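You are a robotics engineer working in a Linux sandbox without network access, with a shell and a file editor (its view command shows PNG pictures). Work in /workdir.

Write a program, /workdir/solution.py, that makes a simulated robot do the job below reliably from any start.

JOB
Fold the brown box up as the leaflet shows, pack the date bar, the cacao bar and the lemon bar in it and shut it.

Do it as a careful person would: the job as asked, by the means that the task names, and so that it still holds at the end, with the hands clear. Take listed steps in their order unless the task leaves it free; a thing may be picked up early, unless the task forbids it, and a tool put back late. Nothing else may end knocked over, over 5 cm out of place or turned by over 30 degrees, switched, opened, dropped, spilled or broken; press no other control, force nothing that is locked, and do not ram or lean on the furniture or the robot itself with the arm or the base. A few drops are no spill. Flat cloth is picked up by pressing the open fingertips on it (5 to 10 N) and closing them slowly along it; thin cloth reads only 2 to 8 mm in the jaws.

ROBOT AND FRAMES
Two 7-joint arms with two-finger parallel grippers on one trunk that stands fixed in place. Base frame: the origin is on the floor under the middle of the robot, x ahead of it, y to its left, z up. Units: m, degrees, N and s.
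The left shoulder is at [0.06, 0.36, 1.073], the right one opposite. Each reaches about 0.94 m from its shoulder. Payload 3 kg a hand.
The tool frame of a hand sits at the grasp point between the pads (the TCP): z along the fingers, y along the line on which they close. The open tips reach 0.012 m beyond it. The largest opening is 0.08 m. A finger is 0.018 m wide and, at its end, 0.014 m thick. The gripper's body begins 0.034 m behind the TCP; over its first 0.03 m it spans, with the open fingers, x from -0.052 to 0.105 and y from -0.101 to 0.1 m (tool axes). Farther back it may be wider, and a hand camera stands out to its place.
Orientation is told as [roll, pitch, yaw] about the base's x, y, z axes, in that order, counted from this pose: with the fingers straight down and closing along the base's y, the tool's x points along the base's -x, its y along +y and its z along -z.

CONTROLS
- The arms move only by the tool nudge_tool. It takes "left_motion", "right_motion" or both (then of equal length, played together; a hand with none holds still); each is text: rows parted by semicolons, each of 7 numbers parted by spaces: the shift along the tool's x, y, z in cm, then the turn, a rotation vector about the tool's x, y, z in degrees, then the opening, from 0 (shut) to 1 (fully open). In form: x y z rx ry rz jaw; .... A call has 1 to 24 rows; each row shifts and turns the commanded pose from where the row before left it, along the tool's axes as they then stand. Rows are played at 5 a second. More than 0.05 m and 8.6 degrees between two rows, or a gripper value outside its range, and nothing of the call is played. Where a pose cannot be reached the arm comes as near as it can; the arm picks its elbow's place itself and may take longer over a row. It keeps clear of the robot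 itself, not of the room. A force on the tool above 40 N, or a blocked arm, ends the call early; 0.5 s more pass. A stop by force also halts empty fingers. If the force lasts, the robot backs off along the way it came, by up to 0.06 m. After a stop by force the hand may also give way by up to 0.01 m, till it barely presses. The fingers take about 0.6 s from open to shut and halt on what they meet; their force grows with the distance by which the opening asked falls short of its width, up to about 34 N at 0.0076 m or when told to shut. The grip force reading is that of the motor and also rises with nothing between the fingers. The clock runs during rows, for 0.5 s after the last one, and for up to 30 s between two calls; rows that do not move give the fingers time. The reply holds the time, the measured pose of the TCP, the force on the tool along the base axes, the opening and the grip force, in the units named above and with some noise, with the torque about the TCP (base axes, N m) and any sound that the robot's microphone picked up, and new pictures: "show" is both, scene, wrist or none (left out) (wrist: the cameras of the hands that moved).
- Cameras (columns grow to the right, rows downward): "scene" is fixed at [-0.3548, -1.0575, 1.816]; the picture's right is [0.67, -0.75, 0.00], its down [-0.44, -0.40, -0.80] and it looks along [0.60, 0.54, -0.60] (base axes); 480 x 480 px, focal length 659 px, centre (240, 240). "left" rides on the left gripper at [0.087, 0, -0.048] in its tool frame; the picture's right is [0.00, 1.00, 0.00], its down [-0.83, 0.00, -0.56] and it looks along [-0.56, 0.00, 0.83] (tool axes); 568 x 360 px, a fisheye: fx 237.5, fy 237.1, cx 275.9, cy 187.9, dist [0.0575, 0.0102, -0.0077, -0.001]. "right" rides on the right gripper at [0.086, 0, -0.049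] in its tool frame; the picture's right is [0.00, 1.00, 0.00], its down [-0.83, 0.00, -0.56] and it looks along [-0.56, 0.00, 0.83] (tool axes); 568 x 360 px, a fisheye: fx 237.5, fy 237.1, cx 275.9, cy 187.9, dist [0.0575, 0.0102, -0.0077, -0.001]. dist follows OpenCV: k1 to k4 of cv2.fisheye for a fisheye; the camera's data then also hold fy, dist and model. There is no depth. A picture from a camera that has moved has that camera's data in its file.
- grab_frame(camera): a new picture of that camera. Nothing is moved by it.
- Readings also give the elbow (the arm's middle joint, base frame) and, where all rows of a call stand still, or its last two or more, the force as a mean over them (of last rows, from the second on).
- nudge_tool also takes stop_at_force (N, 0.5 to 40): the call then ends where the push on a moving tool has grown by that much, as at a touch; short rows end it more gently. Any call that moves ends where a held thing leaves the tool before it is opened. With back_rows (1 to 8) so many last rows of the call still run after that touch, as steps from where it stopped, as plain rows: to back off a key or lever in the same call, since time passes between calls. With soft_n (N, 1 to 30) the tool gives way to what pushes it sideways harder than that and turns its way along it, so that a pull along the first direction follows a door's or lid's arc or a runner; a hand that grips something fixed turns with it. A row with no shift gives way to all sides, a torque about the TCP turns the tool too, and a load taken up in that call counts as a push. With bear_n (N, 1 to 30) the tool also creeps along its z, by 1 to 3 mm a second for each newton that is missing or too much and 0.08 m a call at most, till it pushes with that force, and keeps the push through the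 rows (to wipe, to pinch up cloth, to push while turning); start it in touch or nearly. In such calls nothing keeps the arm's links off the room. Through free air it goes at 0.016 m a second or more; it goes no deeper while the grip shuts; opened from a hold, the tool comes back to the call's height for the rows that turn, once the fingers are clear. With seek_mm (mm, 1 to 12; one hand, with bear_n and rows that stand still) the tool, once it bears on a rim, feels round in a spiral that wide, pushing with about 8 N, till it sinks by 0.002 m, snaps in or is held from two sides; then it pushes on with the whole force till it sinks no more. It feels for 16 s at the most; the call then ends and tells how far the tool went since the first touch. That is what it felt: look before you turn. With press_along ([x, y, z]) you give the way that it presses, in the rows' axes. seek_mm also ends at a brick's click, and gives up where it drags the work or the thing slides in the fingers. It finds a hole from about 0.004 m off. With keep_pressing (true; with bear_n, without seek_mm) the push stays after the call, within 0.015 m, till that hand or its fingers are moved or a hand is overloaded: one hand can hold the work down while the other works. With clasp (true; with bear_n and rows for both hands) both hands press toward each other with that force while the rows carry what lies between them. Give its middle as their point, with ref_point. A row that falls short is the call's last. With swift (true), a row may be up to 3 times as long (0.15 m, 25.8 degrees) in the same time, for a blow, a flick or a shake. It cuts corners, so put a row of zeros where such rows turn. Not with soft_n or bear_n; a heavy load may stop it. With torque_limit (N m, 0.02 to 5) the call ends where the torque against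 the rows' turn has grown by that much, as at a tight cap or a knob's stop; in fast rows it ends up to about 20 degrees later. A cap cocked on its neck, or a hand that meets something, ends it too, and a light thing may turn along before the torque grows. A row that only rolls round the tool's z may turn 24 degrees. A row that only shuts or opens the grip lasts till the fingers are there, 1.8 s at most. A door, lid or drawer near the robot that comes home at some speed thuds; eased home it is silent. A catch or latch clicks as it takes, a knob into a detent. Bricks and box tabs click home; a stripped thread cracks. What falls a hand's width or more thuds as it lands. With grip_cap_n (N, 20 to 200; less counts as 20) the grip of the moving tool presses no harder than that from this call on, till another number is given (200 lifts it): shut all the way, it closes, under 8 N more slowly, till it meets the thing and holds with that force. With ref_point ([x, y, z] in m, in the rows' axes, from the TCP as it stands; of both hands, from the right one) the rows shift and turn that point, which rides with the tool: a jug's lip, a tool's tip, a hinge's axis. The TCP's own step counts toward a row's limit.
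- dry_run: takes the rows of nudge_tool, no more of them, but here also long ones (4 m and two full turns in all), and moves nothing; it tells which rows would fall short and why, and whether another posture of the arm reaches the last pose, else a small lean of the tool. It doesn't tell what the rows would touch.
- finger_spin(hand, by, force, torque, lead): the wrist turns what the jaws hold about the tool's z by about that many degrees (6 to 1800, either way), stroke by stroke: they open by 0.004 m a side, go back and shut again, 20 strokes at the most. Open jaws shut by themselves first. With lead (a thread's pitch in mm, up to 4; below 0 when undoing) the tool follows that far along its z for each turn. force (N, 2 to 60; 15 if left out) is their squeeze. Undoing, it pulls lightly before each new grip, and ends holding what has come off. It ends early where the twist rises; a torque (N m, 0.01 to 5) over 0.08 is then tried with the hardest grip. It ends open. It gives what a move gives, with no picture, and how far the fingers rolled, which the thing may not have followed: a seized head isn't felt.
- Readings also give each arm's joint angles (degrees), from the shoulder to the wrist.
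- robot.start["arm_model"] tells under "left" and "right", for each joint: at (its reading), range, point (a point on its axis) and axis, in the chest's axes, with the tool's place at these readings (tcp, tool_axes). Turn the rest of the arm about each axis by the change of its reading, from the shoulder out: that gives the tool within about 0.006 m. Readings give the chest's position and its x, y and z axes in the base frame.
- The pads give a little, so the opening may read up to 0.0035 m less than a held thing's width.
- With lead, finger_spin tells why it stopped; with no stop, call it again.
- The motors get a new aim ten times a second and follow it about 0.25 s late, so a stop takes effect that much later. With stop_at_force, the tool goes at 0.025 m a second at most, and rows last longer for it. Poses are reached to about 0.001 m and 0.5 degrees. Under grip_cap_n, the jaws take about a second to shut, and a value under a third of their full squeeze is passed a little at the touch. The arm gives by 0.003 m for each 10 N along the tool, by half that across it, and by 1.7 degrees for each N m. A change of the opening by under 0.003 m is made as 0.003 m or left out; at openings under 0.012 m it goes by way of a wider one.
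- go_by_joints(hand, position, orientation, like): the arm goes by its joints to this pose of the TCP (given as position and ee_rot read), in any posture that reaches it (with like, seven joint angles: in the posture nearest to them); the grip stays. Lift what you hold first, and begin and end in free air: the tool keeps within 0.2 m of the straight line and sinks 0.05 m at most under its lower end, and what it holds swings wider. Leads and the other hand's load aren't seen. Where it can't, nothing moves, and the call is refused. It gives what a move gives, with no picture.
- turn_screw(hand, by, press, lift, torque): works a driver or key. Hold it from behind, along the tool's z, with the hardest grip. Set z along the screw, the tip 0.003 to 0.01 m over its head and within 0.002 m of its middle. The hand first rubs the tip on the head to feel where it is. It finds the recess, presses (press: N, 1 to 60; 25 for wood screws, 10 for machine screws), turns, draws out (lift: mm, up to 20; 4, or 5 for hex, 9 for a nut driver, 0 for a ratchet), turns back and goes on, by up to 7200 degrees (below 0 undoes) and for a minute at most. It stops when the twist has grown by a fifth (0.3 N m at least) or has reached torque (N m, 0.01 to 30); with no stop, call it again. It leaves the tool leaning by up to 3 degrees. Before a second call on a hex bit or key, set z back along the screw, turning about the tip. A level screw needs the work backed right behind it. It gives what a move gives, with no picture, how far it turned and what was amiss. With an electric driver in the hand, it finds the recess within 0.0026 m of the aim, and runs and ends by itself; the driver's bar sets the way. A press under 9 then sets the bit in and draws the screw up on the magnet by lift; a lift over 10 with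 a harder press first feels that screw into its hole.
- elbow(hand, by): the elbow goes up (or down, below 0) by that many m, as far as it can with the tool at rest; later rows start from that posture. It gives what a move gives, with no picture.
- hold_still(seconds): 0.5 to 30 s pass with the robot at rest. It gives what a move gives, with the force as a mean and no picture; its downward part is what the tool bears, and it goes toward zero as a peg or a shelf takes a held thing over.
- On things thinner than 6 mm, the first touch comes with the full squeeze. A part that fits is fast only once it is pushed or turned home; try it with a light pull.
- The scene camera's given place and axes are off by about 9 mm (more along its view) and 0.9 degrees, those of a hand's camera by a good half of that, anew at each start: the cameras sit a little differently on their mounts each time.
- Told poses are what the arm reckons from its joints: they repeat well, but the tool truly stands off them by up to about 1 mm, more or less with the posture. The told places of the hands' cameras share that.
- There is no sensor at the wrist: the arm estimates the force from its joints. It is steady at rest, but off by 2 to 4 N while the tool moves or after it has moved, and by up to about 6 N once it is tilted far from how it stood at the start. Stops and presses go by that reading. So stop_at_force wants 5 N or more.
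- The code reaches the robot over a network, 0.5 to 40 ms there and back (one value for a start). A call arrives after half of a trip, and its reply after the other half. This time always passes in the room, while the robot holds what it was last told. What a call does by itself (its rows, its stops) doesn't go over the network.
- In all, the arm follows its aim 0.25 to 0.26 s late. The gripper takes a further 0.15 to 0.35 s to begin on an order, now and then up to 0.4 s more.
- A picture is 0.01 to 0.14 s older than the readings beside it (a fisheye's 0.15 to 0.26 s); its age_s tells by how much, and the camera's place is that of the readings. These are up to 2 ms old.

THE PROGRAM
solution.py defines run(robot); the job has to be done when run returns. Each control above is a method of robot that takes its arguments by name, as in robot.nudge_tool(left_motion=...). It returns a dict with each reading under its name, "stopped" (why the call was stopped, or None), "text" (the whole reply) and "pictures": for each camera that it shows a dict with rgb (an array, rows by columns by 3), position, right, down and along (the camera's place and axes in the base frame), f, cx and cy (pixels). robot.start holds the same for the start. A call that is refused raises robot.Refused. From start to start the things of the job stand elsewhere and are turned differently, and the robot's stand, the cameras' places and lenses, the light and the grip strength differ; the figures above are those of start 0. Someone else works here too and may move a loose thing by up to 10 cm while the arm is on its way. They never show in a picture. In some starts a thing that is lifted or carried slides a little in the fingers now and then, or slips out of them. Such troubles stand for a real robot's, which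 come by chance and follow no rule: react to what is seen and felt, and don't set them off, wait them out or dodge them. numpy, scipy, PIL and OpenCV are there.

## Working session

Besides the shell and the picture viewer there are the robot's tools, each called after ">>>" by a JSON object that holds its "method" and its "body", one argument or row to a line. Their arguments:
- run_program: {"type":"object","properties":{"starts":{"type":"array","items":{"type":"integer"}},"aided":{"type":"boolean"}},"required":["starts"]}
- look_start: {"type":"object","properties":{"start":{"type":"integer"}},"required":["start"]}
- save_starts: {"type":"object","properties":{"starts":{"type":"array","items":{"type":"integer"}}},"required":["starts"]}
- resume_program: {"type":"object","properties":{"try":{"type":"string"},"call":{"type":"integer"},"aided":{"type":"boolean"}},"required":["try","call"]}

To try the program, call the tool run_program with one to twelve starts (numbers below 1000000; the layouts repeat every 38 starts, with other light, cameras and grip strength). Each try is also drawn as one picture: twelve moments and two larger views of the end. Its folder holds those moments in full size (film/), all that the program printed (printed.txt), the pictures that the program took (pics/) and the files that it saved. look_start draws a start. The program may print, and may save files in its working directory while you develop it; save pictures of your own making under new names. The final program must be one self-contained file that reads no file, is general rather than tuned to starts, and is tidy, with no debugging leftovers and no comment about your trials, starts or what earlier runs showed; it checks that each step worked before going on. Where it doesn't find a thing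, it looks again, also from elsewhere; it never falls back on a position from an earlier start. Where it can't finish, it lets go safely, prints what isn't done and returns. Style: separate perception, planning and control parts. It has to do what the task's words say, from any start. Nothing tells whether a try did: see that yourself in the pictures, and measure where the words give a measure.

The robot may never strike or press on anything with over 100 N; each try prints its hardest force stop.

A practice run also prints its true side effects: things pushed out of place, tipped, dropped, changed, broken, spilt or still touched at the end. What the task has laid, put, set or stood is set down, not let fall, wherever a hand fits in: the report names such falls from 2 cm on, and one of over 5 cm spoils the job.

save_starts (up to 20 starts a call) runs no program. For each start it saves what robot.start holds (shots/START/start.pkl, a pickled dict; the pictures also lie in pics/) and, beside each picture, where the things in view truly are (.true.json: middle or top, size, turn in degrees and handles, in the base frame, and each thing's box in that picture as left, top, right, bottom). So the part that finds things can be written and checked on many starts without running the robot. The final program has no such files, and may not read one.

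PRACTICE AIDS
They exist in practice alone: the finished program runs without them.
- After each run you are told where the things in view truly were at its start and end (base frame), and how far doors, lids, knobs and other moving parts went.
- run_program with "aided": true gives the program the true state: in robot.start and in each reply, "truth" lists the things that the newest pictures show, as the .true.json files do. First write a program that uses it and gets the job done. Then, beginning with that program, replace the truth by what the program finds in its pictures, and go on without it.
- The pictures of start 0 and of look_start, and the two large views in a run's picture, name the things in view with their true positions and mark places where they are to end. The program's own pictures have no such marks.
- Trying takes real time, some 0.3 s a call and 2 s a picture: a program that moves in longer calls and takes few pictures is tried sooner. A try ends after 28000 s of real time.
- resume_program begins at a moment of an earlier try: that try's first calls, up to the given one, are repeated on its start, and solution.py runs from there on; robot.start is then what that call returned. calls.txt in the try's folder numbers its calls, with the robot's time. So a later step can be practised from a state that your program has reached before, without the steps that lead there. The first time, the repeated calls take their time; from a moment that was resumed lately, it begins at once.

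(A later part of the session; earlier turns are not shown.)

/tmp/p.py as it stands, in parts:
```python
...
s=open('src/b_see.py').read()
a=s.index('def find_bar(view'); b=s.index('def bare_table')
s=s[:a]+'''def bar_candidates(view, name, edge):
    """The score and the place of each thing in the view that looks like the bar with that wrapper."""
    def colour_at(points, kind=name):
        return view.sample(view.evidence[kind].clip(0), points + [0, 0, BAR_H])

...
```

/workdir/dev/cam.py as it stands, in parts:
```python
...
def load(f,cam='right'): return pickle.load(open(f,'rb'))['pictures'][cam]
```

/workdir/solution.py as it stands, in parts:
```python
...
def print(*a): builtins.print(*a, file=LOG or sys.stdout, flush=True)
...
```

```bash
cd /workdir; for s in 80 92; do echo "#### $s"; ls runs/032_start$s runs/032_start$s/pics | head -80 | tr '\n' ' '; done; echo; cat runs/032_start92/log.txt | cut -c1-200; echo; sed -n '/^== 7/,$p' runs/032_start80/log.txt | cut -c1-230; cat dev/off.py
```

```text
#### 80
runs/032_start80: calls.txt film film.png joints.txt log.txt pics printed.txt solution.py state_0.pkl state_1.pkl state_2.pkl state_3.pkl state_4.pkl state_5.pkl state_6.pkl state_7.pkl state_8.pkl  runs/032_start80/pics: 000_left.json 000_left.png 000_right.json 000_right.png 000_scene.json 000_scene.png 006_right.json 006_right.png 009_right.json 009_right.png 013_right.json 013_right.png 019_left.json 019_left.png 022_left.json 022_left.png 026_left.json 026_left.png 029_left.json 029_left.png 033_left.json 033_left.png 046_right.json 046_right.png 071_right.json 071_right.png 084_right.json 084_right.png 101_right.json 101_right.png 120_right.json 120_right.png 142_right.json 142_right.png 152_right.json 152_right.png 169_right.json 169_right.png 186_right.json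 186_right.png 203_right.json 203_right.png 212_right.json 212_right.png 247_right.json 247_right.png 255_right.json 255_right.png 271_right.json 271_right.png 286_right.json 286_right.png 301_right.json 301_right.png 309_right.json 309_right.png 324_right.json 324_right.png 330_left.json 330_left.png #### 92
runs/032_start92: calls.txt film film.png joints.txt log.txt pics printed.txt solution.py state_0.pkl  runs/032_start92/pics: 000_left.json 000_left.png 000_right.json 000_right.png 000_scene.json 000_scene.png 006_right.json 006_right.png 009_right.json 009_right.png 013_right.json 013_right.png 019_left.json 019_left.png 023_left.json 023_left.png 029_right.json 029_right.png 033_right.json 033_right.png 036_right.json 036_right.png 040_right.json 040_right.png 043_right.json 043_right.png 047_right.json 047_right.png 
== 0 finding the box and the bars t 0.0
    LOOK t 37 (635.8, -275.5, 172.4 deg) err(-4.2 2.5 0.4)
      . areas [0.] ; share 0.85 ; edge votes 38.0 ; CAL [0.89 0.91 0.92 0.93 0.99] [[2.7, 3.5, -1.7, -0.0, -0.0, -0.3], [0.6, 1.8, 4.7, 0.5, 0.2, -0.1]] (640.5, -276.6, 172.3 deg) None ; areas [0.] ; 
    LOOK t 44 (634.4, -277.8, 172.6 deg) err(-5.6 0.2 0.6)
      . areas [0.] ; share 0.58 ; areas [0.] ; share 0.58 ; areas [0.] ; share 0.76
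    LOOK t 51 (635.5, -277.6, 172.3 deg) err(-4.5 0.4 0.3)
      . areas [0.] ; share 0.56 ; areas [0.] ; share 0.56 ; areas [0.] ; share 0.89
TROUBLE the box cannot be found
  > right hand out of reach, approached as far as the arm can: row 2 (row 2: the arm is stretched; short by 0.019 m and 0.0 degrees)

== 7 raising the back wall t 496.9
gripped   t 504.6 | l e(-0.1 -0.1 0.2) F(0.3 -0.5 0.5) w0.0 g32 | r e(-0.4 -0.3 -0.4) F(0.5 -0.6 2.2) w2.5 g44
carried   t 507.9 | l e(0.0 -0.1 0.2) F(0.6 -0.3 -0.2) w0.0 g32 | r e(-0.1 -0.2 -0.5) F(1.7 -1.5 0.1) w2.5 g44
    LOOK t 515 (603.4, -147.1, 162.9 deg) err(1.4 -0.1 -0.1)
      . GOAL pack (603.0, -145.0, 163.0 deg) ; areas [0.] ; share 0.91
entered   t 527.1 | l e(1.9 -1.7 8.5) F(-3.5 2.8 17.0) w0.0 g33 | r e(0.4 -0.1 0.4) F(1.3 -2.1 2.5) w0.0 g34
lifted    t 531.8 | l e(2.1 -1.7 8.5) F(-2.9 1.9 16.2) w0.0 g32 | r e(0.7 -0.0 0.4) F(-0.1 -1.5 0.2) w0.0 g34
over      t 534.3 | l e(2.1 -1.8 8.6) F(-3.2 1.8 14.8) w0.0 g33 | r e(0.0 0.2 0.2) F(-1.3 -1.2 1.8) w0.0 g34
    LOOK t 547 (605.3, -147.9, 162.9 deg) err(1.3 -0.9 -0.1)
      . areas [     0. -12196.] ; share 0.92
== 8 packing the bars t 546.8
    BARS d(617.5, 104.0, 111.5 deg)e(2.5 -1.0 0) c(737.0, 27.0, 68.5 deg)e(-2.0 0.0 -0) l(845.5, 36.5, 151.5 deg)e(-0.5 -3.5 2)
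      . d 1.43 0.27 (616.0, 105.0, 111.5 deg) ; d 1.41 0.27 (615.5, 105.0, 111.5 deg) ; d 1.43 0.29 (618.0, 104.5, 110.0 deg) ; d 1.44 0.28 (617.5, 104.0, 111.5 deg) ; d 1.43 0.29 (618.5, 104.5, 110.0 deg) ; c 1.08 0.24 (740.0, 26
pressed   t 578.9 | l e(-0.8 -1.2 1.8) F(-1.5 2.3 5.4) w0.0 g33 | r e(-0.4 -1.0 -0.2) F(1.1 0.3 0.4) w55.7 g0
pulled    t 580.4 | l e(0.8 -0.5 1.7) F(3.1 1.9 4.5) w0.0 g33 | r e(-0.3 -1.0 -0.2) F(1.2 0.2 1.1) w55.7 g0
    BARS d(581.0, 90.0, 110.0 deg)e(-6.0 -1.0 -1) c(737.0, 27.0, 68.5 deg)e(-2.0 0.0 -0) l(845.5, 36.5, 151.5 deg)e(-0.5 -3.5 2)
      . PULL date [ 626.   94.   30. -165.   -0.  -12.    0.] (587.5, 89.0, 111.5 deg) ; d 1.47 0.26 (581.0, 90.0, 110.0 deg) ; d 1.44 0.26 (584.0, 91.5, 110.0 deg)
  > stopped in row 6 (left hand): the held thing left the tool; the commanded pose is now the measured one
picked    t 592.4 | l e(-0.1 -0.5 -0.1) F(1.0 0.3 1.0) w29.7 g0 | r e(-0.1 -1.2 -0.3) F(1.2 -0.2 1.9) w55.7 g0
  > HALT the bar is not in the jaws
    LOOK t 606 (604.6, -147.6, 163.0 deg) err(0.6 -0.6 -0.0)
      . areas [0.] ; share 0.91
    BARS d(586.5, 94.0, 113.0 deg)e(-0.5 2.0 3) c(737.0, 27.0, 68.5 deg)e(-2.0 0.0 -0) l(845.5, 36.5, 151.5 deg)e(-0.5 -3.5 2)
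      . d 1.47 0.19 (587.5, 94.5, 113.0 deg) ; d 1.47 0.19 (586.5, 94.0, 113.0 deg) ; d 1.46 0.18 (588.0, 95.0, 110.0 deg)
    BARS d(590.0, 93.0, 110.0 deg)e(3.0 1.0 0) c(737.0, 27.0, 68.5 deg)e(-2.0 0.0 -0) l(845.5, 36.5, 151.5 deg)e(-0.5 -3.5 2)
      . d 0.92 0.21 (590.0, 93.0, 110.0 deg) ; d 0.91 0.21 (589.0, 93.5, 113.0 deg)
    BARS d(582.0, 92.5, 108.5 deg)e(-5.0 0.5 -2) c(737.0, 27.0, 68.5 deg)e(-2.0 0.0 -0) l(845.5, 36.5, 151.5 deg)e(-0.5 -3.5 2)
      . d 0.88 0.21 (580.0, 93.0, 110.0 deg) ; d 0.89 0.21 (582.0, 92.5, 108.5 deg)
    BARS d(590.5, 94.0, 110.0 deg)e(3.5 2.0 0) c(737.0, 27.0, 68.5 deg)e(-2.0 0.0 -0) l(845.5, 36.5, 151.5 deg)e(-0.5 -3.5 2)
      . d 0.93 0.21 (590.5, 94.0, 110.0 deg)
    BARS d(580.0, 92.0, 108.5 deg)e(-7.0 0.0 -2) c(737.0, 27.0, 68.5 deg)e(-2.0 0.0 -0) l(845.5, 36.5, 151.5 deg)e(-0.5 -3.5 2)
      . d 0.9 0.21 (580.0, 92.0, 108.5 deg) ; d 0.84 0.21 (582.5, 89.5, 105.5 deg)
    BARS d(589.5, 94.0, 110.0 deg)e(2.5 2.0 0) c(737.0, 27.0, 68.5 deg)e(-2.0 0.0 -0) l(845.5, 36.5, 151.5 deg)e(-0.5 -3.5 2)
      . d 0.93 0.21 (589.5, 94.0, 110.0 deg)
    BARS d(580.0, 92.0, 108.5 deg)e(-7.0 0.0 -2) c(737.0, 27.0, 68.5 deg)e(-2.0 0.0 -0) l(845.5, 36.5, 151.5 deg)e(-0.5 -3.5 2)
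      . d 0.9 0.21 (580.0, 92.0, 108.5 deg) ; d 0.84 0.21 (581.5, 89.5, 107.0 deg)
    BARS d(589.5, 93.0, 109.0 deg)e(2.5 1.0 -1) c(737.0, 27.0, 68.5 deg)e(-2.0 0.0 -0) l(845.5, 36.5, 151.5 deg)e(-0.5 -3.5 2)
      . d 0.92 0.21 (589.5, 94.0, 111.5 deg) ; d 0.93 0.2 (589.5, 93.0, 109.0 deg)
picked    t 676.1 | l e(0.2 -0.1 0.2) F(-2.5 0.0 2.1) w29.7 g0 | r e(-0.3 0.2 -0.1) F(1.0 -2.2 1.1) w55.7 g0
  > HALT the bar is not in the jaws
    LOOK t 690 (604.8, -147.8, 162.9 deg) err(0.8 -0.8 -0.1)
      . areas [0.] ; share 0.89
    BARS d(587.5, 95.0, 108.5 deg)e(0.5 3.0 -2) c(737.0, 27.0, 68.5 deg)e(-2.0 0.0 -0) l(845.5, 36.5, 151.5 deg)e(-0.5 -3.5 2)
      . d 1.5 0.18 (587.5, 94.5, 108.5 deg) ; d 1.51 0.17 (587.5, 95.0, 108.5 deg) ; d 1.5 0.18 (588.0, 95.0, 110.0 deg)
    BARS d(589.0, 93.5, 111.5 deg)e(2.0 1.5 2) c(737.0, 27.0, 68.5 deg)e(-2.0 0.0 -0) l(845.5, 36.5, 151.5 deg)e(-0.5 -3.5 2)
      . d 0.94 0.21 (589.0, 93.5, 111.5 deg)
    BARS d(581.0, 92.0, 108.5 deg)e(-6.0 0.0 -2) c(737.0, 27.0, 68.5 deg)e(-2.0 0.0 -0) l(845.5, 36.5, 151.5 deg)e(-0.5 -3.5 2)
      . d 0.91 0.21 (581.0, 92.0, 108.5 deg) ; d 0.84 0.21 (582.0, 89.5, 107.0 deg)
    BARS d(590.0, 93.0, 108.5 deg)e(3.0 1.0 -2) c(737.0, 27.0, 68.5 deg)e(-2.0 0.0 -0) l(845.5, 36.5, 151.5 deg)e(-0.5 -3.5 2)
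      . d 0.91 0.21 (590.0, 93.0, 108.5 deg)
picked    t 724.3 | l e(0.4 -0.5 0.0) F(-0.2 -0.2 2.0) w29.7 g0 | r e(-0.1 -1.1 0.0) F(2.8 0.1 1.4) w55.7 g0
  > HALT the bar is not in the jaws
    LOOK t 738 (604.9, -147.7, 163.0 deg) err(0.9 -0.7 -0.0)
      . areas [0.] ; share 0.89
    BARS d(587.5, 94.5, 113.0 deg)e(0.5 2.5 3) c(737.0, 27.0, 68.5 deg)e(-2.0 0.0 -0) l(845.5, 36.5, 151.5 deg)e(-0.5 -3.5 2)
      . d 1.52 0.19 (587.5, 94.5, 113.0 deg) ; d 1.52 0.18 (587.5, 95.0, 113.0 deg) ; d 1.52 0.18 (588.0, 95.0, 113.0 deg)
    BARS d(590.0, 93.0, 108.5 deg)e(3.0 1.0 -2) c(737.0, 27.0, 68.5 deg)e(-2.0 0.0 -0) l(845.5, 36.5, 151.5 deg)e(-0.5 -3.5 2)
      . d 0.94 0.21 (590.0, 93.0, 108.5 deg)
picked    t 752.4 | l e(0.9 1.2 0.4) F(0.0 -0.8 2.2) w29.7 g0 | r e(0.1 1.0 -0.5) F(-0.1 -0.7 2.4) w55.7 g0
  > HALT the bar is not in the jaws
    LOOK t 766 (604.9, -147.8, 162.9 deg) err(0.9 -0.8 -0.1)
      . areas [0.] ; share 0.90
    BARS d(587.5, 95.0, 113.0 deg)e(0.5 3.0 3) c(737.0, 27.0, 68.5 deg)e(-2.0 0.0 -0) l(845.5, 36.5, 151.5 deg)e(-0.5 -3.5 2)
      . d 1.51 0.2 (587.5, 94.5, 113.0 deg) ; d 1.51 0.19 (587.5, 95.0, 113.0 deg) ; d 1.5 0.18 (588.0, 95.5, 109.0 deg)
    BARS d(590.5, 92.5, 108.5 deg)e(3.5 0.5 -2) c(737.0, 27.0, 68.5 deg)e(-2.0 0.0 -0) l(845.5, 36.5, 151.5 deg)e(-0.5 -3.5 2)
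      . d 0.94 0.21 (590.5, 92.5, 108.5 deg) ; d 0.93 0.21 (589.0, 92.0, 108.5 deg)
picked    t 781.0 | l e(-0.4 -0.8 0.4) F(-0.8 -0.5 1.5) w29.7 g0 | r e(0.1 0.7 -0.5) F(1.3 0.4 0.7) w55.7 g0
  > HALT the bar is not in the jaws
    LOOK t 795 (604.9, -148.1, 162.9 deg) err(0.9 -1.1 -0.1)
      . areas [0.] ; share 0.94
    BARS d(587.5, 95.0, 108.5 deg)e(0.5 3.0 -2) c(737.0, 27.0, 68.5 deg)e(-2.0 0.0 -0) l(845.5, 36.5, 151.5 deg)e(-0.5 -3.5 2)
      . d 1.51 0.19 (587.5, 94.5, 113.0 deg) ; d 1.52 0.18 (587.5, 95.0, 108.5 deg) ; d 1.51 0.18 (588.0, 95.0, 113.0 deg)
    BARS d(589.0, 93.5, 108.5 deg)e(2.0 1.5 -2) c(737.0, 27.0, 68.5 deg)e(-2.0 0.0 -0) l(845.5, 36.5, 151.5 deg)e(-0.5 -3.5 2)
      . d 0.92 0.21 (589.0, 93.5, 108.5 deg)
picked    t 810.5 | l e(0.4 -1.0 -0.6) F(-0.4 -0.6 1.2) w29.7 g0 | r e(0.3 0.3 -0.3) F(1.0 -0.4 0.7) w55.7 g0
  > HALT the bar is not in the jaws
    LOOK t 824 (604.9, -148.0, 163.0 deg) err(0.9 -1.0 -0.0)
      . areas [0.] ; share 0.91
    BARS d(587.5, 94.0, 113.0 deg)e(0.5 2.0 3) c(737.0, 27.0, 68.5 deg)e(-2.0 0.0 -0) l(845.5, 36.5, 151.5 deg)e(-0.5 -3.5 2)
      . d 1.5 0.19 (588.5, 94.5, 108.5 deg) ; d 1.51 0.19 (587.5, 94.0, 113.0 deg) ; d 1.5 0.18 (589.0, 95.0, 110.0 deg)
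TROUBLE the date bar does not go in
from vis import *
import os
def scene(run,k):
    aim,post,s=pickle.load(open(f'/workdir/runs/{run}/state_{k}.pkl','rb')); sc=S.Scene(); s['box']=s['box'] and S.Place(*s['box']); s['bars']={n:S.Place(*b) for n,b in s['bars'].items()}; sc.__dict__.update(s); return sc
def pics(run,hand): return sorted(glob.glob(f'/workdir/runs/{run}/pics/*_{hand}.png'))
def cmap(sc,views):
    ch=sc.chart; top=[v.sample(v.rgb,ch.points)*(v.sample(v.valid,ch.points)[...,None]*.6+.4) for v in views]
    im=top[-1][...,::-1].astype(np.uint8).copy(); im[sc.clutter>0]=im[sc.clutter>0]*.4+np.array([0,0,150])
    im[ch.paint([S.bar_block(b) for b in sc.bars.values()])]=(0,255,0)
    return cv2.resize(np.rot90(im)[:,::-1].copy(),None,fx=1.6,fy=1.6,interpolation=cv2.INTER_NEAREST)
```

```bash
cd /workdir; for d in runs/02[2-9]_* runs/03*; do p=$(grep -h "^picked" $d/log.txt 2>/dev/null | sed -E 's/.*\| l e\([^)]*\) F\([^)]*\) (w[0-9.]+ g[0-9]+) \|.*/\1/' | tr '\n' ','); [ -n "$p" ] && echo "$d  shut:$(grep -h '^shoved' $d/log.txt | head -1| sed -E 's/.*\| l e\([^)]*\) F\([^)]*\) (w[0-9.]+ g[0-9]+) \|.*/\1/') $p"; done; tail -5 runs/032_start80/printed.txt; grep -n -B6 -A3 "59[0-3]\.[0-9]" runs/032_start80/calls.txt | cut -c1-330 | head -30
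```

```text
runs/031_start39  shut:w0.0 g30 w31.4 g8,w31.7 g11,w31.7 g11,
runs/031_start56  shut:w0.0 g30 w31.1 g10,w31.3 g13,w31.6 g14,
runs/031_start65  shut:w0.0 g28 w31.6 g7,w31.6 g12,w31.9 g12,
runs/031_start69  shut:w0.0 g22 w31.0 g10,w31.7 g10,w31.8 g12,
runs/031_start75  shut:w0.0 g25 w31.5 g7,w31.7 g10,w32.0 g10,
runs/032_start101  shut:w0.0 g31 w31.3 g9,w31.6 g12,w32.0 g12,
runs/032_start106  shut:w0.0 g30 w31.1 g9,
runs/032_start108  shut:w0.0 g28 w31.4 g7,w31.4 g11,w31.7 g14,
runs/032_start110  shut:w0.0 g33 w31.0 g11,w31.2 g15,w31.4 g16,
runs/032_start111  shut:w0.0 g29 w31.3 g8,w31.5 g11,w31.8 g12,
runs/032_start79  shut:w0.0 g20 w31.6 g7,w32.1 g7,w32.1 g9,
runs/032_start80  shut: w29.7 g0,w29.7 g0,w29.7 g0,w29.7 g0,w29.7 g0,w29.7 g0,
runs/032_start84  shut:w0.0 g31 w31.2 g8,w31.5 g12,w32.0 g12,
runs/032_start87  shut:w0.0 g20 w31.2 g8,w29.4 g0,w31.6 g10,w32.0 g10,
runs/032_start89  shut:w0.0 g29 w31.0 g11,
TROUBLE 8 the date bar does not go in
298-298 583.4 s nudge_tool
299-299 584.7 s nudge_tool
300-300 584.7 s grab_frame
301-301 586.4 s nudge_tool
302-302 587.7 s nudge_tool
303-303 589.2 s nudge_tool
304:304 591.2 s nudge_tool
305:305 592.4 s nudge_tool
306-306 594.0 s nudge_tool
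307-307 595.2 s nudge_tool
308-308 597.6 s nudge_tool
```

```bash
cd /workdir; cat dev/src/z_dev.py; ls runs | head -60 | tr '\n' ' '; grep -h "^picked" runs/021*/log.txt | cut -c1-100; grep -n "BAR_SHUT\|BAR_OPEN" runs/021*/solution.py | head; cat runs/021*/printed.txt | tail -5
```

```text
FIRST, LAST = 0, 99
STATE = None
VERB = 1
import pickle, base64, sys, time
TRUTH = {}; NOTES = []
def local(robot): return type(robot).__name__ == 'Sim'
import builtins
LOG = None
def print(*a): builtins.print(*a, file=LOG or sys.stdout, flush=True)
def debug(*a): NOTES.append(' '.join(str(x) for x in a))
def flush():
    if NOTES and VERB: print('      .', ' ; '.join(NOTES)[:900])
    NOTES.clear()
def debug_halt(): print('  > HALT', sys.exc_info()[1])
def take(T):
    for k in [k for k in TRUTH if k.startswith('brown box ')]: del TRUTH[k]
    for t in T: TRUTH[t['name']] = t
def true_place(n):
    b = TRUTH.get(n)
    return b and Place(b['centre'][0] * 1000, b['centre'][1] * 1000, b['yaw'])
def short(k): return ''.join(w[0] for w in k.replace('lid ', '').split())
def debug_reply(arms):
    if LOG: JOINTS.write('%.1f %s\n' % (arms.reply['t'], ' '.join('%g' % v for k in ('_joint angles', '_contact_force') for h in HANDS for v in arms.reply[h + k]))); JOINTS.flush()
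    for ln in arms.reply['text'].split('\n'):
        if not ln.startswith(('stops so far', 't:', 'left_', 'right_', 'chest', 'left joints', 'right joints')): print('  >', ln[:200])
def debug_look(job):
    s = job.scene; t = true_place('brown box'); out = '    LOOK t %.0f %s' % (job.arms.reply['t'], s.box)
    if t: out += ' err(%.1f %.1f %.1f)' % (*(s.box.xy - t.xy), wrap(s.box.yaw - t.yaw))
    for k, v in s.bends.items():
        n = TRUTH.get('brown box ' + {'flap': 'lid flap'}.get(k, k.replace('wing', 'lid wing')))
        if abs(s.fitted[k] - v) > 4 or n and abs(n['now'] - v) > 4: out += ' %s=%.0f/%.0f/%s' % (short(k), v, s.fitted[k], n and round(n['now']))
    print(out); flush()
def debug_bars(job):
    out = '    BARS'
    for n, b in job.scene.bars.items():
        t = true_place(n + ' bar'); out += ' %s%s' % (n[0], b)
        if t: out += 'e(%.1f %.1f %.0f)' % (*(b.xy - t.xy), wrap(b.yaw - t.yaw, 0, 180))
    print(out); flush()
def report(job, tag, cam=None):
    a = job.arms; out = '%-9s t %.1f' % (tag, a.reply['t'])
    for h in HANDS:
        e = a.measured(h) - a.aim[h]; f = a.reply[h + '_contact_force']
        out += ' | %s e(%.1f %.1f %.1f) F(%.1f %.1f %.1f) w%.1f g%.0f' % (h[0], *e[:3], *f, a.opening(h), a.reply[h + '_grip_force']) + (' q' + ','.join('%.0f' % v for v in a.reply[h + '_joint angles']) if VERB > 1 else '')
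    if VERB: print(out)
    if local(a.robot): a.robot.note(tag)
    if cam and VERB > 2:
        T = a.robot.truth() if local(a.robot) else a.robot.grab_frame(camera=cam).get('truth', [])
        b = true_place('brown box') if take(T) is None else 0
        print('    SEE', b, ' '.join('%s=%.0f' % (short(t['name'][10:]), t['now']) for t in T if abs(t.get('now', 0)) > 1))
class Tap:
    def __init__(self, robot): self.r = robot; self.calls = 0
    def __getattr__(self, k):
        f = getattr(self.r, k)
        if k in ('start', 'Refused') or not callable(f): return f
        def call(*a, **kw):
            self.calls += 1; r = f(*a, **kw)
            if k == 'grab_frame': take(r.get('truth', []))
            return r
        return call
def run(robot):
    global LOG, JOINTS
    if not local(robot): LOG = open('log.txt', 'w'); JOINTS = open('joints.txt', 'w')
    job = Job(robot); job.robot = Tap(robot); take(robot.start.get('truth', []))
    state = robot.saved if local(robot) else STATE and pickle.loads(base64.b64decode(STATE))
    def pack():
        s = dict(job.scene.__dict__); s.pop('chart'); s['clutter'] = None
        s['box'] = s['box'] and (*s['box'].xy, s['box'].yaw); s['bars'] = {n: (*b.xy, b.yaw) for n, b in s['bars'].items()}
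        return pickle.loads(pickle.dumps((job.arms.aim, job.arms.postures, s)))
    if state:
        job.arms.aim, job.arms.postures, s = state; s['box'] = s['box'] and Place(*s['box']); s['bars'] = {n: Place(*b) for n, b in s['bars'].items()}; job.scene.__dict__.update(s)
    for k, (what, step) in enumerate(job.steps() + [('end', lambda: job.step_aside('right'))]):
        if FIRST <= k <= LAST + 1:
            if local(robot): robot.stage(k, what, pack())
            else: pickle.dump(pack(), open('state_%d.pkl' % k, 'wb'))
            if k > LAST: break
            print('==', k, what, 't', job.arms.reply['t'])
            try: step()
            except Trouble as e: flush(); print('TROUBLE', e); builtins.print('TROUBLE', k, e); job.let_go(); return
            flush()
003_start26 004_start26 005_start26 006_start1 007_start1 008_start1 009_start1 010_start1 011_start1 012_start1 012_start19 012_start9 013_start1 013_start19 013_start9 014_start1 014_start37 015_start1 015_start3 016_start1 016_start11 017_start1 017_start9 018_start1 019_start1 020_start1 021_start1 022_start1 023_start1 024_start1 025_start1 026_start12 026_start2 026_start3 026_start7 026_start9 027_start1 028_start1 029_start1 030_start1 030_start11 030_start13 030_start3 030_start37 030_start8 031_start39 031_start46 031_start49 031_start51 031_start56 031_start65 031_start69 031_start70 031_start71 031_start72 031_start73 031_start75 032_start101 032_start106 032_start108     SEE [0.602, -0.143, 0.741] 163.0 0 iw=57 wt=49 fw=50 lf=88 lfe=91 rlw=89 llw=88 rs=73 ls=69 lbe=92
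lifted    t 320.8 | l e(1.5 -0.4 13.8) F(-5.9 5.2 27.7) w0.0 g34 | r e(0.1 0.6 0.3) F(0.6 -3.2 2.7) w0.0 g33
    SEE [0.603, -0.143, 0.742] 163.0 0 iw=57 l=20 wt=52 lf=88 fw=49 lfe=95 rlw=89 llw=88 rs=75 ls=72 bw=97
  > stopped in row 10 (right hand): the force on the tool passed its limit at 42 N (the readings are from after the stop); the commanded pose is now the measured one
TROUBLE stoppedgrep: runs/021*/log.txt: No such file or directory
```

```bash
cd /workdir; python3 - <<'E'
import json,glob
for d in sorted(glob.glob('shots/*'),key=lambda s:int(s.split('/')[1]))[:40]:
    T={}
    for f in glob.glob(d+'/pics/*.true.json')+glob.glob(d+'/*.true.json'):
        j=json.load(open(f)); j=j if isinstance(j,list) else j.get('things',j)
        for t in j: T[t['name']]=t
    print(d,[ (n[0],T[n].get('size')) for n in T if n.endswith(' bar')])
print([t for n,t in T.items() if 'bar' in n])
E
ls runs/032_start80/pics | tail -70 | grep png | tr '\n' ' '; grep -n "29\.\|crush\|cap" runs/02[1-5]*/solution.py | head -30; tail -30 runs/02[2-3]*/printed.txt | cut -c1-200
```

```text
shots/0 [('d', [0.034, 0.095, 0.019]), ('c', [0.034, 0.095, 0.019]), ('l', [0.034, 0.095, 0.019])]
shots/1 [('d', [0.034, 0.095, 0.019]), ('c', [0.034, 0.095, 0.019]), ('l', [0.034, 0.095, 0.019])]
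shots/2 [('d', [0.034, 0.095, 0.019]), ('c', [0.034, 0.095, 0.019]), ('l', [0.034, 0.095, 0.019])]
shots/3 [('d', [0.034, 0.095, 0.019]), ('c', [0.034, 0.095, 0.019]), ('l', [0.034, 0.095, 0.019])]
shots/4 [('d', [0.034, 0.095, 0.019]), ('c', [0.034, 0.095, 0.019]), ('l', [0.034, 0.095, 0.019])]
shots/5 [('d', [0.034, 0.095, 0.019]), ('c', [0.034, 0.095, 0.019]), ('l', [0.034, 0.095, 0.019])]
shots/6 [('d', [0.034, 0.095, 0.019]), ('c', [0.034, 0.095, 0.019]), ('l', [0.034, 0.095, 0.019])]
shots/7 [('d', [0.034, 0.095, 0.019]), ('c', [0.034, 0.095, 0.019]), ('l', [0.034, 0.095, 0.019])]
shots/8 [('d', [0.034, 0.095, 0.019]), ('c', [0.034, 0.095, 0.019]), ('l', [0.034, 0.095, 0.019])]
shots/9 [('d', [0.034, 0.095, 0.019]), ('c', [0.034, 0.095, 0.019]), ('l', [0.034, 0.095, 0.019])]
shots/10 [('d', [0.034, 0.095, 0.019]), ('c', [0.034, 0.095, 0.019]), ('l', [0.034, 0.095, 0.019])]
shots/11 [('d', [0.034, 0.095, 0.019]), ('c', [0.034, 0.095, 0.019]), ('l', [0.034, 0.095, 0.019])]
shots/12 [('d', [0.034, 0.095, 0.019]), ('c', [0.034, 0.095, 0.019]), ('l', [0.034, 0.095, 0.019])]
shots/13 [('d', [0.034, 0.095, 0.019]), ('c', [0.034, 0.095, 0.019]), ('l', [0.034, 0.095, 0.019])]
shots/14 [('d', [0.034, 0.095, 0.019]), ('c', [0.034, 0.095, 0.019]), ('l', [0.034, 0.095, 0.019])]
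shots/15 [('d', [0.034, 0.095, 0.019]), ('c', [0.034, 0.095, 0.019]), ('l', [0.034, 0.095, 0.019])]
shots/16 [('d', [0.034, 0.095, 0.019]), ('c', [0.034, 0.095, 0.019]), ('l', [0.034, 0.095, 0.019])]
shots/17 [('d', [0.034, 0.095, 0.019]), ('c', [0.034, 0.095, 0.019]), ('l', [0.034, 0.095, 0.019])]
shots/18 [('d', [0.034, 0.095, 0.019]), ('c', [0.034, 0.095, 0.019]), ('l', [0.034, 0.095, 0.019])]
shots/19 [('d', [0.034, 0.095, 0.019]), ('c', [0.034, 0.095, 0.019]), ('l', [0.034, 0.095, 0.019])]
shots/20 [('d', [0.034, 0.095, 0.019]), ('c', [0.034, 0.095, 0.019]), ('l', [0.034, 0.095, 0.019])]
shots/21 [('d', [0.034, 0.095, 0.019]), ('c', [0.034, 0.095, 0.019]), ('l', [0.034, 0.095, 0.019])]
shots/22 [('d', [0.034, 0.095, 0.019]), ('c', [0.034, 0.095, 0.019]), ('l', [0.034, 0.095, 0.019])]
shots/23 [('d', [0.034, 0.095, 0.019]), ('c', [0.034, 0.095, 0.019]), ('l', [0.034, 0.095, 0.019])]
shots/24 [('d', [0.034, 0.095, 0.019]), ('c', [0.034, 0.095, 0.019]), ('l', [0.034, 0.095, 0.019])]
shots/25 [('d', [0.034, 0.095, 0.019]), ('c', [0.034, 0.095, 0.019]), ('l', [0.034, 0.095, 0.019])]
shots/26 [('d', [0.034, 0.095, 0.019]), ('c', [0.034, 0.095, 0.019]), ('l', [0.034, 0.095, 0.019])]
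shots/27 [('d', [0.034, 0.095, 0.019]), ('c', [0.034, 0.095, 0.019]), ('l', [0.034, 0.095, 0.019])]
shots/28 [('d', [0.034, 0.095, 0.019]), ('c', [0.034, 0.095, 0.019]), ('l', [0.034, 0.095, 0.019])]
shots/29 [('d', [0.034, 0.095, 0.019]), ('c', [0.034, 0.095, 0.019]), ('l', [0.034, 0.095, 0.019])]
shots/30 [('d', [0.034, 0.095, 0.019]), ('c', [0.034, 0.095, 0.019]), ('l', [0.034, 0.095, 0.019])]
shots/31 [('d', [0.034, 0.095, 0.019]), ('c', [0.034, 0.095, 0.019]), ('l', [0.034, 0.095, 0.019])]
shots/32 [('d', [0.034, 0.095, 0.019]), ('c', [0.034, 0.095, 0.019]), ('l', [0.034, 0.095, 0.019])]
shots/33 [('d', [0.034, 0.095, 0.019]), ('c', [0.034, 0.095, 0.019]), ('l', [0.034, 0.095, 0.019])]
shots/34 [('d', [0.034, 0.095, 0.019]), ('c', [0.034, 0.095, 0.019]), ('l', [0.034, 0.095, 0.019])]
shots/35 [('d', [0.034, 0.095, 0.019]), ('c', [0.034, 0.095, 0.019]), ('l', [0.034, 0.095, 0.019])]
shots/36 [('d', [0.034, 0.095, 0.019]), ('c', [0.034, 0.095, 0.019]), ('l', [0.034, 0.095, 0.019])]
shots/37 [('d', [0.034, 0.095, 0.019]), ('c', [0.034, 0.095, 0.019]), ('l', [0.034, 0.095, 0.019])]
[{'name': 'date bar', 'centre': [0.611, 0.066, 0.749], 'size': [0.034, 0.095, 0.019], 'yaw': -129.0, 'tilt': 0, 'foot_top_z': [0.74, 0.759], 'box': [114, 98, 155, 159]}, {'name': 'cacao bar', 'centre': [0.712, 0.155, 0.749], 'size': [0.034, 0.095, 0.019], 'yaw': -22.0, 'tilt': 0, 'foot_top_z': [0.74, 0.759], 'box': [166, 164, 225, 201]}, {'name': 'lemon bar', 'centre': [0.867, 0.188, 0.749], 'size': [0.034, 0.095, 0.019], 'yaw': -70.0, 'tilt': 0, 'foot_top_z': [0.74, 0.759], 'box': [207, 227, 243, 265]}]
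152_right.png 169_right.png 186_right.png 203_right.png 212_right.png 247_right.png 255_right.png 271_right.png 286_right.png 301_right.png 309_right.png 324_right.png 330_left.png 333_left.png 336_left.png 346_left.png 362_right.png 369_left.png 373_left.png 377_left.png 381_left.png 386_left.png 390_left.png 394_left.png 410_right.png 415_left.png 419_left.png 423_left.png 439_right.png 444_left.png 460_right.png 465_left.png 480_right.png 486_left.png 501_right.png runs/025_start1/solution.py:560:    arms.play({"left": [with_jaw(a, 22)] * 3 + [a] * 5}, grip_cap_n=20); report(job, "shut", "left")tail: option used in invalid context -- 3
```

```bash
cd /workdir; python3 - <<'E'
import cv2,numpy as np
ims=[cv2.imread(f'runs/032_start80/pics/{n}_left.png') for n in (346,369)]
cv2.imwrite('dev/v/a.png',np.hstack([cv2.resize(i[60:330,130:430],None,fx=2,fy=2) for i in ims]))
E
for r in 021 022 023 024 025 026 027 028 029 030; do for d in runs/${r}_*; do echo $d $(grep -hE "^(picked|grasp|gripped bar|bar)" $d/printed.txt $d/log.txt 2>/dev/null | sed -E 's/.*\| l e\([^)]*\) F\([^)]*\) (w[0-9.]+ g[0-9]+) \|.*/\1/' | tr '\n' ',' | cut -c1-200); done; done; grep -n -i "def pack" -A40 runs/02[12]_start1/solution.py | cut -c1-200 | grep -i "jaw\|grip" | head -20
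```

```text
runs/021_start1 w16.3 g44,w23.9 g36,w26.8 g44,
runs/022_start1
runs/023_start1
runs/024_start1
runs/025_start1
runs/026_start12 w29.9 g13,w31.0 g18,w56.0 g0,
runs/026_start2 w32.0 g4,w30.4 g24,w31.0 g24,
runs/026_start3 w31.3 g8,w56.3 g0,w31.9 g11,
runs/026_start7
runs/026_start9
runs/027_start1 w31.4 g8,w31.7 g10,w31.7 g11,
runs/028_start1
runs/029_start1 w31.4 g7,w31.5 g10,w31.7 g12,
runs/030_start1 w31.4 g9,w31.5 g10,w31.7 g13,
runs/030_start11
runs/030_start13
runs/030_start3 w31.3 g9,w31.6 g10,w31.9 g12,
runs/030_start37 w31.6 g6,w31.8 g8,
runs/030_start8
```

View /workdir/dev/v/a.png

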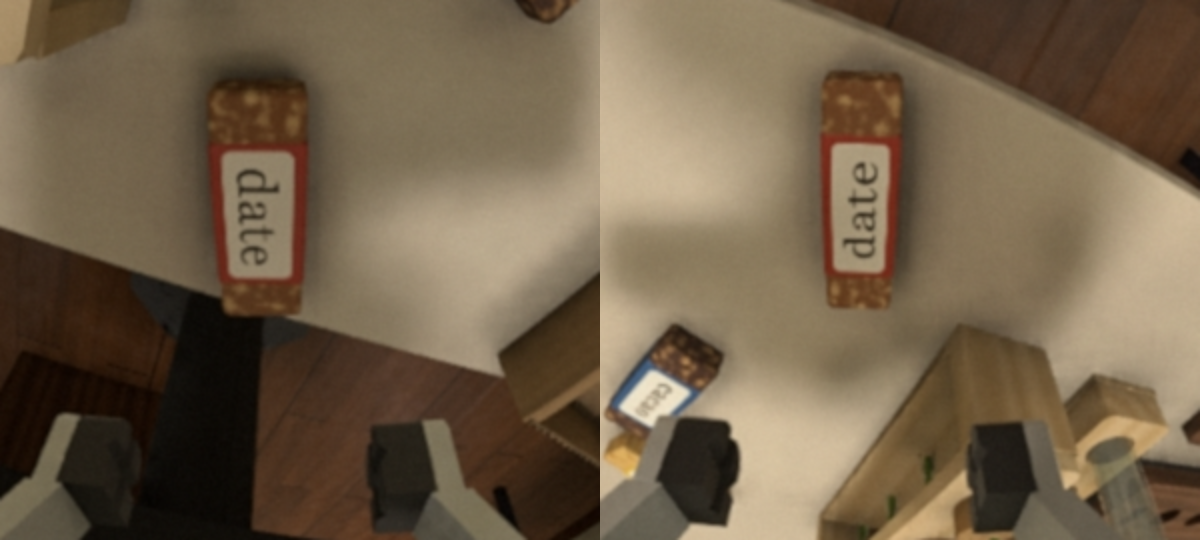

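```bash
cd /workdir; grep -n "BAR_SHUT\|picked" runs/026_start2/solution.py runs/027_start1/solution.py | cut -c1-260; grep -n -B12 -A8 '"picked"' runs/026_start2/solution.py | cut -c1-220; for s in 12 2 3; do grep -hE -A3 "^picked" runs/026_start$s/printed.txt runs/026_start$s/log.txt 2>/dev/null| cut -c1-100; echo; done; sed -n '/^== 8/,/^== 9/p' runs/032_start87/log.txt | cut -c1-180
```

```text
runs/026_start2/solution.py:498:            arms.play({"left": [pick] * 2 + [with_jaw(pick, 0)] * 4}, 20); report(self, "picked")
runs/026_start2/solution.py:572:            arms.play({"left": [pick] * 2 + [g] * 5}, 20); report(job, "picked"); print(arms.reply["left_grip_force"])
runs/027_start1/solution.py:507:            arms.play({"left": [pick] * 2 + [with_jaw(pick, SOFT)] * 5}, 20); report(self, "picked")
486-        enter, lift, leave = back_path(box, 45, -1.5)
487-        self.fold("right", (enter, lift[:6], lift[6:], leave), hold_down("left", box, (20, -35), 270, 0))
488-        eyes.look("right")
489-
490-    def s11_pack(self):
491-        arms, eyes = self.arms, self.eyes
492-        arms.play({"right": [self.aside("right")]})
493-        for count, name in enumerate(BAR_NAMES):
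494-            bar, box = eyes.bar(name), eyes.box
495-            facing = wrap(bar.yaw + 90, 110, 180) - bar.yaw
496-            pick = waypoint("left", bar, (0, 0, 5), facing, jaw=56)
497-            self.travel({"left": raised(pick, 40)})
498:            arms.play({"left": [pick] * 2 + [with_jaw(pick, 0)] * 4}, 20); report(self, "picked")
499-
500-            def at(x, jaw, lift=0.0):
501-                return waypoint("left", box, (x, 2, CARD + 5.5 + lift), 270, jaw=jaw)
502-
503-            x = (28, -28, 0)[count]
504-            self.travel({"left": at(x, 0, 50)})
505-            arms.play({"left": [at(x, 0, 20), at(x, 0, 1.5)]}, 10)
506-            if count == 1:
--
560-    mode, v = {(679, -195): ('g', 32), (736, -271): ('g', 29.5), (712, -254): ('g', 27), (678, -197): ('d', 3), (666, -173): ('d', 7)}[key]
561-    print(mode, v)
562-    arms.play({"right": [job.aside("right")]})
563-    def say(name):
564-        eyes.look("left"); t = eyes.T[name + ' bar']; print('     BAR', name, t['centre'], t['yaw'], t['tilt'], t['size'])
565-    for name in BAR_NAMES:
566-        bar = eyes.bar(name); print(name, bar)
567-        if mode == 'g':
568-            facing = wrap(bar.yaw + 90, 170, 180) - bar.yaw
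569-            pick = waypoint("left", bar, (0, 0, 5), facing, jaw=56)
570-            job.travel({"left": raised(pick, 40)}, 160)
571-            g = with_jaw(pick, v)
572:            arms.play({"left": [pick] * 2 + [g] * 5}, 20); report(job, "picked"); print(arms.reply["left_grip_force"])
573-            arms.play({"left": [raised(g, 60)] * 6}, 20); report(job, "lifted"); print(arms.reply["left_grip_force"]); say(name)
574-            arms.play({"left": [g] + [pick] * 3 + [raised(pick, 60)]}, 20); say(name)
575-        else:
576-            p = waypoint("left", ROOM, (*bar.xy, 19), 270, 10, part=OUTER_CORNER)
577-            job.travel({"left": raised(p, 20)}, 160)
578-            arms.play({"left": [raised(p, 3)] * 3}, 10); report(job, "over")
579-            arms.play({"left": [raised(p, -v)] * 3}, 3); report(job, "pressed")
580-            q = raised(p, -v) + [0, -30, 0, 0, 0, 0, 0]
picked    t 9.4 | l e(-0.5 -0.9 -0.7) F(-0.3 -0.2 -1.3) w29.9 g13 | r e(0.5 -0.4 0.2) F(-0.5 1.3 1.8
13.1
lifted    t 11.6 | l e(-0.8 -0.4 -0.7) F(-1.4 1.7 -2.3) w29.9 g13 | r e(0.5 -0.4 0.2) F(-0.1 0.7 1.8
13.3
--
picked    t 21.7 | l e(-1.0 0.9 0.9) F(-1.0 -0.7 0.1) w31.0 g18 | r e(0.5 -0.4 0.2) F(0.0 1.4 1.0) w
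17.6
lifted    t 23.9 | l e(-0.1 -0.5 0.7) F(0.1 -1.0 -0.7) w31.0 g18 | r e(0.4 -0.6 0.2) F(-0.1 -0.6 1.4
18.5
--
picked    t 32.8 | l e(0.0 0.0 0.0) F(0.0 -1.1 -1.7) w56.0 g0 | r e(0.4 -0.5 0.1) F(-0.5 0.4 1.3) w8
0.1
lifted    t 34.6 | l e(-2.2 1.3 0.2) F(-0.8 -0.3 -2.9) w27.0 g0 | r e(0.5 -0.4 0.2) F(1.3 0.0 0.8) w
0.1

picked    t 9.0 | l e(0.0 -0.5 -1.1) F(1.5 -0.9 0.9) w32.0 g4 | r e(-0.6 -0.6 0.3) F(-1.1 0.0 0.2) w
4.3
lifted    t 11.2 | l e(0.2 -0.5 -0.4) F(1.1 0.1 0.8) w32.0 g5 | r e(-0.6 -0.7 0.3) F(-0.6 -0.4 0.2) 
4.8
--
picked    t 20.1 | l e(0.0 0.0 0.0) F(1.2 -1.5 1.7) w30.4 g24 | r e(-0.6 -0.7 0.3) F(-0.3 -0.9 -0.6)
23.8
lifted    t 22.2 | l e(-0.1 0.0 -0.2) F(-0.4 -0.1 -1.0) w30.4 g24 | r e(-0.6 -0.6 0.3) F(0.2 -1.1 0.
23.9
--
picked    t 31.3 | l e(0.0 0.0 0.0) F(1.5 2.5 -0.1) w31.0 g24 | r e(-0.6 -0.6 0.3) F(-0.8 -0.6 0.7) 
24.5
lifted    t 33.6 | l e(0.5 0.2 -0.3) F(1.3 -0.2 -2.0) w31.0 g25 | r e(-0.6 -0.6 0.3) F(-0.9 -0.6 0.5
24.7

picked    t 9.5 | l e(0.3 -0.7 -0.3) F(-0.5 -1.3 -1.1) w31.3 g8 | r e(0.0 -0.1 -0.4) F(0.7 2.5 2.7) 
8.5
lifted    t 11.6 | l e(0.2 -0.5 -0.3) F(-0.4 -0.6 -1.3) w31.3 g8 | r e(0.0 0.0 -0.4) F(1.0 2.3 2.9) 
8.3
--
picked    t 21.6 | l e(0.0 0.0 0.0) F(0.4 -2.2 0.1) w56.3 g0 | r e(-0.2 -0.1 -0.3) F(0.7 2.3 2.4) w8
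0.1
  > left hand out of reach, approached as far as the arm can: row 1 (row 1: the arm is stretched; sh
lifted    t 22.8 | l e(0.0 0.0 0.0) F(0.6 -1.9 -0.2) w29.3 g0 | r e(0.0 -0.1 -0.4) F(1.2 2.2 2.3) w8
--
picked    t 30.2 | l e(0.1 0.1 -0.4) F(-0.6 -1.5 0.1) w31.9 g11 | r e(0.0 -0.1 -0.4) F(1.0 2.2 1.3) 
10.6
lifted    t 32.3 | l e(0.0 0.0 -0.3) F(-0.5 -1.0 -0.3) w31.9 g10 | r e(0.0 -0.1 -0.4) F(1.7 1.7 1.1)
10.4

== 8 packing the bars t 524.3
    BARS d(850.0, 140.0, 148.5 deg)e(1.0 3.0 0) c(626.0, 214.0, 67.0 deg)e(-2.0 4.0 1) l(847.5, 263.0, 83.0 deg)e(-3.5 3.0 3)
      . d 1.38 0.16 (850.0, 140.0, 148.5 deg) ; d 1.38 0.17 (849.5, 140.0, 148.5 deg) ; d 1.38 0.16 (850.5, 141.0, 147.0 deg) ; d 1.25 0.17 (848.5, 139.5, 147.0 deg) ; d 1.25 0.17 
pressed   t 553.0 | l e(0.1 -0.2 1.4) F(-1.3 -1.8 0.0) w0.0 g13 | r e(-0.3 0.4 -0.3) F(1.5 1.7 -0.7) w56.0 g0
pulled    t 555.1 | l e(-0.6 0.1 1.5) F(0.2 -0.5 0.3) w0.0 g13 | r e(-0.2 0.4 -0.4) F(1.6 1.6 -0.4) w56.0 g0
    BARS d(794.5, 135.0, 145.5 deg)e(-0.5 -2.0 0) c(626.0, 214.0, 67.0 deg)e(-2.0 4.0 1) l(847.5, 263.0, 83.0 deg)e(-3.5 3.0 3)
      . PULL date [845. 130.  32. -45. -19.  -6.   0.] (790.0, 140.0, 148.5 deg) ; d 1.4 0.24 (794.5, 135.0, 145.5 deg) ; d 1.4 0.24 (795.0, 135.5, 146.0 deg)
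picked    t 568.3 | l e(-0.2 -0.1 0.6) F(-0.2 -0.6 0.8) w31.2 g8 | r e(-0.3 0.4 -0.4) F(1.3 1.7 -0.5) w56.0 g0
over      t 574.5 | l e(1.1 -0.5 0.6) F(-0.3 -0.3 0.6) w31.2 g8 | r e(-0.2 0.5 -0.4) F(2.2 2.2 -0.7) w56.0 g0
placed    t 579.7 | l e(1.1 0.0 0.0) F(-1.1 -0.8 -0.7) w40.2 g0 | r e(-0.2 0.5 -0.4) F(2.2 2.3 -0.6) w56.0 g0
shoved    t 587.7 | l e(1.2 -0.6 0.0) F(-0.8 0.0 0.4) w0.0 g20 | r e(-0.2 0.4 -0.4) F(2.1 2.0 -0.4) w56.0 g0
    LOOK t 596 (605.2, -145.8, -196.0 deg) err(2.2 1.2 0.0)
      . areas [0.] ; share 0.94
    BARS d(556.5, -131.0, 164.0 deg)e(0.5 1.0 -1) c(626.0, 214.0, 67.0 deg)e(-2.0 4.0 1) l(847.5, 263.0, 83.0 deg)e(-3.5 3.0 3)
      . d 1.47 0.36 (557.0, -130.0, 164.0 deg) ; d 1.48 0.36 (556.5, -131.0, 164.0 deg) ; d 1.48 0.36 (556.5, -131.0, 165.5 deg) ; d 1.46 0.36 (557.0, -130.5, 165.5 deg)
    BARS d(556.5, -131.0, 164.0 deg)e(0.5 1.0 -1) c(623.5, 214.5, 67.0 deg)e(-4.5 4.5 1) l(847.5, 263.0, 83.0 deg)e(-3.5 3.0 3)
      . c 1.32 0.24 (623.5, 214.5, 67.0 deg)
picked    t 611.5 | l e(0.7 -1.2 0.6) F(-0.1 -2.6 0.0) w29.4 g0 | r e(0.4 0.3 -0.2) F(1.0 1.4 -0.3) w56.0 g0
  > HALT the bar is not in the jaws
    LOOK t 626 (604.8, -145.9, -195.9 deg) err(1.8 1.1 0.1)
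      . areas [0.] ; share 0.94
    BARS d(556.5, -131.0, 164.0 deg)e(0.5 1.0 -1) c(695.5, 204.0, 65.5 deg)e(-1.5 4.0 -0) l(847.5, 263.0, 83.0 deg)e(-3.5 3.0 3)
      . c 1.31 0.21 (695.0, 204.0, 66.0 deg) ; c 1.32 0.2 (695.5, 204.0, 65.5 deg) ; c 1.31 0.2 (694.5, 204.5, 62.5 deg) ; c 1.23 0.28 (697.0, 202.5, 65.5 deg) ; c 1.23 0.29 (696.0
    BARS d(556.5, -131.0, 164.0 deg)e(0.5 1.0 -1) c(695.5, 204.0, 65.5 deg)e(-1.5 4.0 -0) l(847.5, 263.0, 83.0 deg)e(-3.5 3.0 3)
    BARS d(556.5, -131.0, 164.0 deg)e(0.5 1.0 -1) c(696.0, 202.5, 65.5 deg)e(-1.0 2.5 -0) l(847.5, 263.0, 83.0 deg)e(-3.5 3.0 3)
      . c 1.33 0.24 (696.0, 202.5, 65.5 deg) ; c 1.33 0.24 (695.5, 202.5, 65.5 deg)
picked    t 654.6 | l e(0.5 1.2 0.1) F(0.1 -0.6 -0.5) w31.6 g10 | r e(-0.6 -1.1 0.2) F(1.3 1.8 -0.9) w56.0 g0
over      t 662.6 | l e(1.6 0.7 -1.8) F(-0.6 -0.8 -1.5) w31.6 g10 | r e(-0.5 -1.0 0.2) F(1.1 1.3 -0.6) w56.0 g0
placed    t 667.6 | l e(1.4 0.2 -2.7) F(-1.6 -1.1 0.1) w39.6 g0 | r e(-0.4 -0.9 0.1) F(0.9 1.3 -0.4) w56.0 g0
shoved    t 675.6 | l e(-0.5 0.3 0.1) F(0.0 -0.2 -1.0) w0.0 g20 | r e(-0.5 -0.9 0.3) F(1.4 2.2 -1.0) w56.0 g0
    LOOK t 686 (604.7, -146.0, -195.9 deg) err(1.7 1.0 0.1)
      . areas [0.] ; share 0.94
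    BARS d(556.5, -131.0, 164.0 deg)e(0.5 1.0 -1) c(656.0, -162.0, 165.5 deg)e(2.0 2.0 -0) l(847.5, 263.0, 83.0 deg)e(-3.5 3.0 3)
      . c 1.15 0.29 (656.0, -161.5, 165.5 deg) ; c 1.16 0.29 (656.0, -162.0, 165.5 deg)
pressed   t 700.3 | l e(0.3 0.5 1.6) F(-1.1 -0.8 1.8) w0.0 g20 | r e(0.2 0.1 0.2) F(1.3 2.3 0.2) w56.0 g0
pulled    t 702.0 | l e(0.6 0.7 1.6) F(-0.2 -0.5 2.3) w0.0 g21 | r e(0.2 0.1 0.2) F(1.2 2.3 0.5) w56.0 g0
    BARS d(556.5, -131.0, 164.0 deg)e(0.5 1.0 -1) c(656.0, -162.0, 165.5 deg)e(2.0 2.0 -0) l(828.5, 235.0, 81.5 deg)e(3.5 2.0 0)
      . PULL lemon [860. 264.  31.  60.  -4. -11.   0.] (817.5, 233.0, 83.0 deg) ; l 1.44 0.25 (826.5, 236.0, 81.5 deg) ; l 1.45 0.26 (828.5, 235.0, 81.5 deg)
    BARS d(556.5, -131.0, 164.0 deg)e(0.5 1.0 -1) c(656.0, -162.0, 165.5 deg)e(2.0 2.0 -0) l(826.5, 236.0, 81.5 deg)e(1.5 3.0 0)
      . l 1.45 0.25 (826.5, 236.0, 81.5 deg) ; l 1.45 0.25 (826.5, 236.0, 81.5 deg)
picked    t 717.8 | l e(-0.7 0.0 -1.9) F(-0.2 -1.1 0.9) w32.0 g10 | r e(0.2 0.1 0.2) F(1.2 1.4 0.1) w56.0 g0
over      t 727.1 | l e(-0.7 0.6 -0.7) F(-0.3 -0.5 -1.4) w32.0 g10 | r e(0.2 0.2 0.3) F(1.7 2.0 0.5) w56.0 g0
placed    t 732.8 | l e(-0.6 0.8 -1.0) F(-0.8 -0.5 0.9) w40.0 g0 | r e(0.2 0.1 0.2) F(1.8 2.0 0.4) w56.0 g0
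    LOOK t 741 (604.4, -146.0, -195.8 deg) err(1.4 1.0 0.2)
      . areas [0.] ; share 0.94
    BARS d(556.5, -131.0, 164.0 deg)e(4.5 0.0 0) c(656.0, -162.0, 165.5 deg)e(2.0 2.0 -0) l(604.5, -148.5, 164.5 deg)e(0.5 -1.5 0)
      . l 1.21 0.31 (604.5, -148.5, 164.5 deg) ; l 1.21 0.31 (604.5, -148.5, 164.5 deg) ; l 0.82 0.0 (550.5, -134.5, 158.5 deg)
== 9 shutting the lid t 741.4
```

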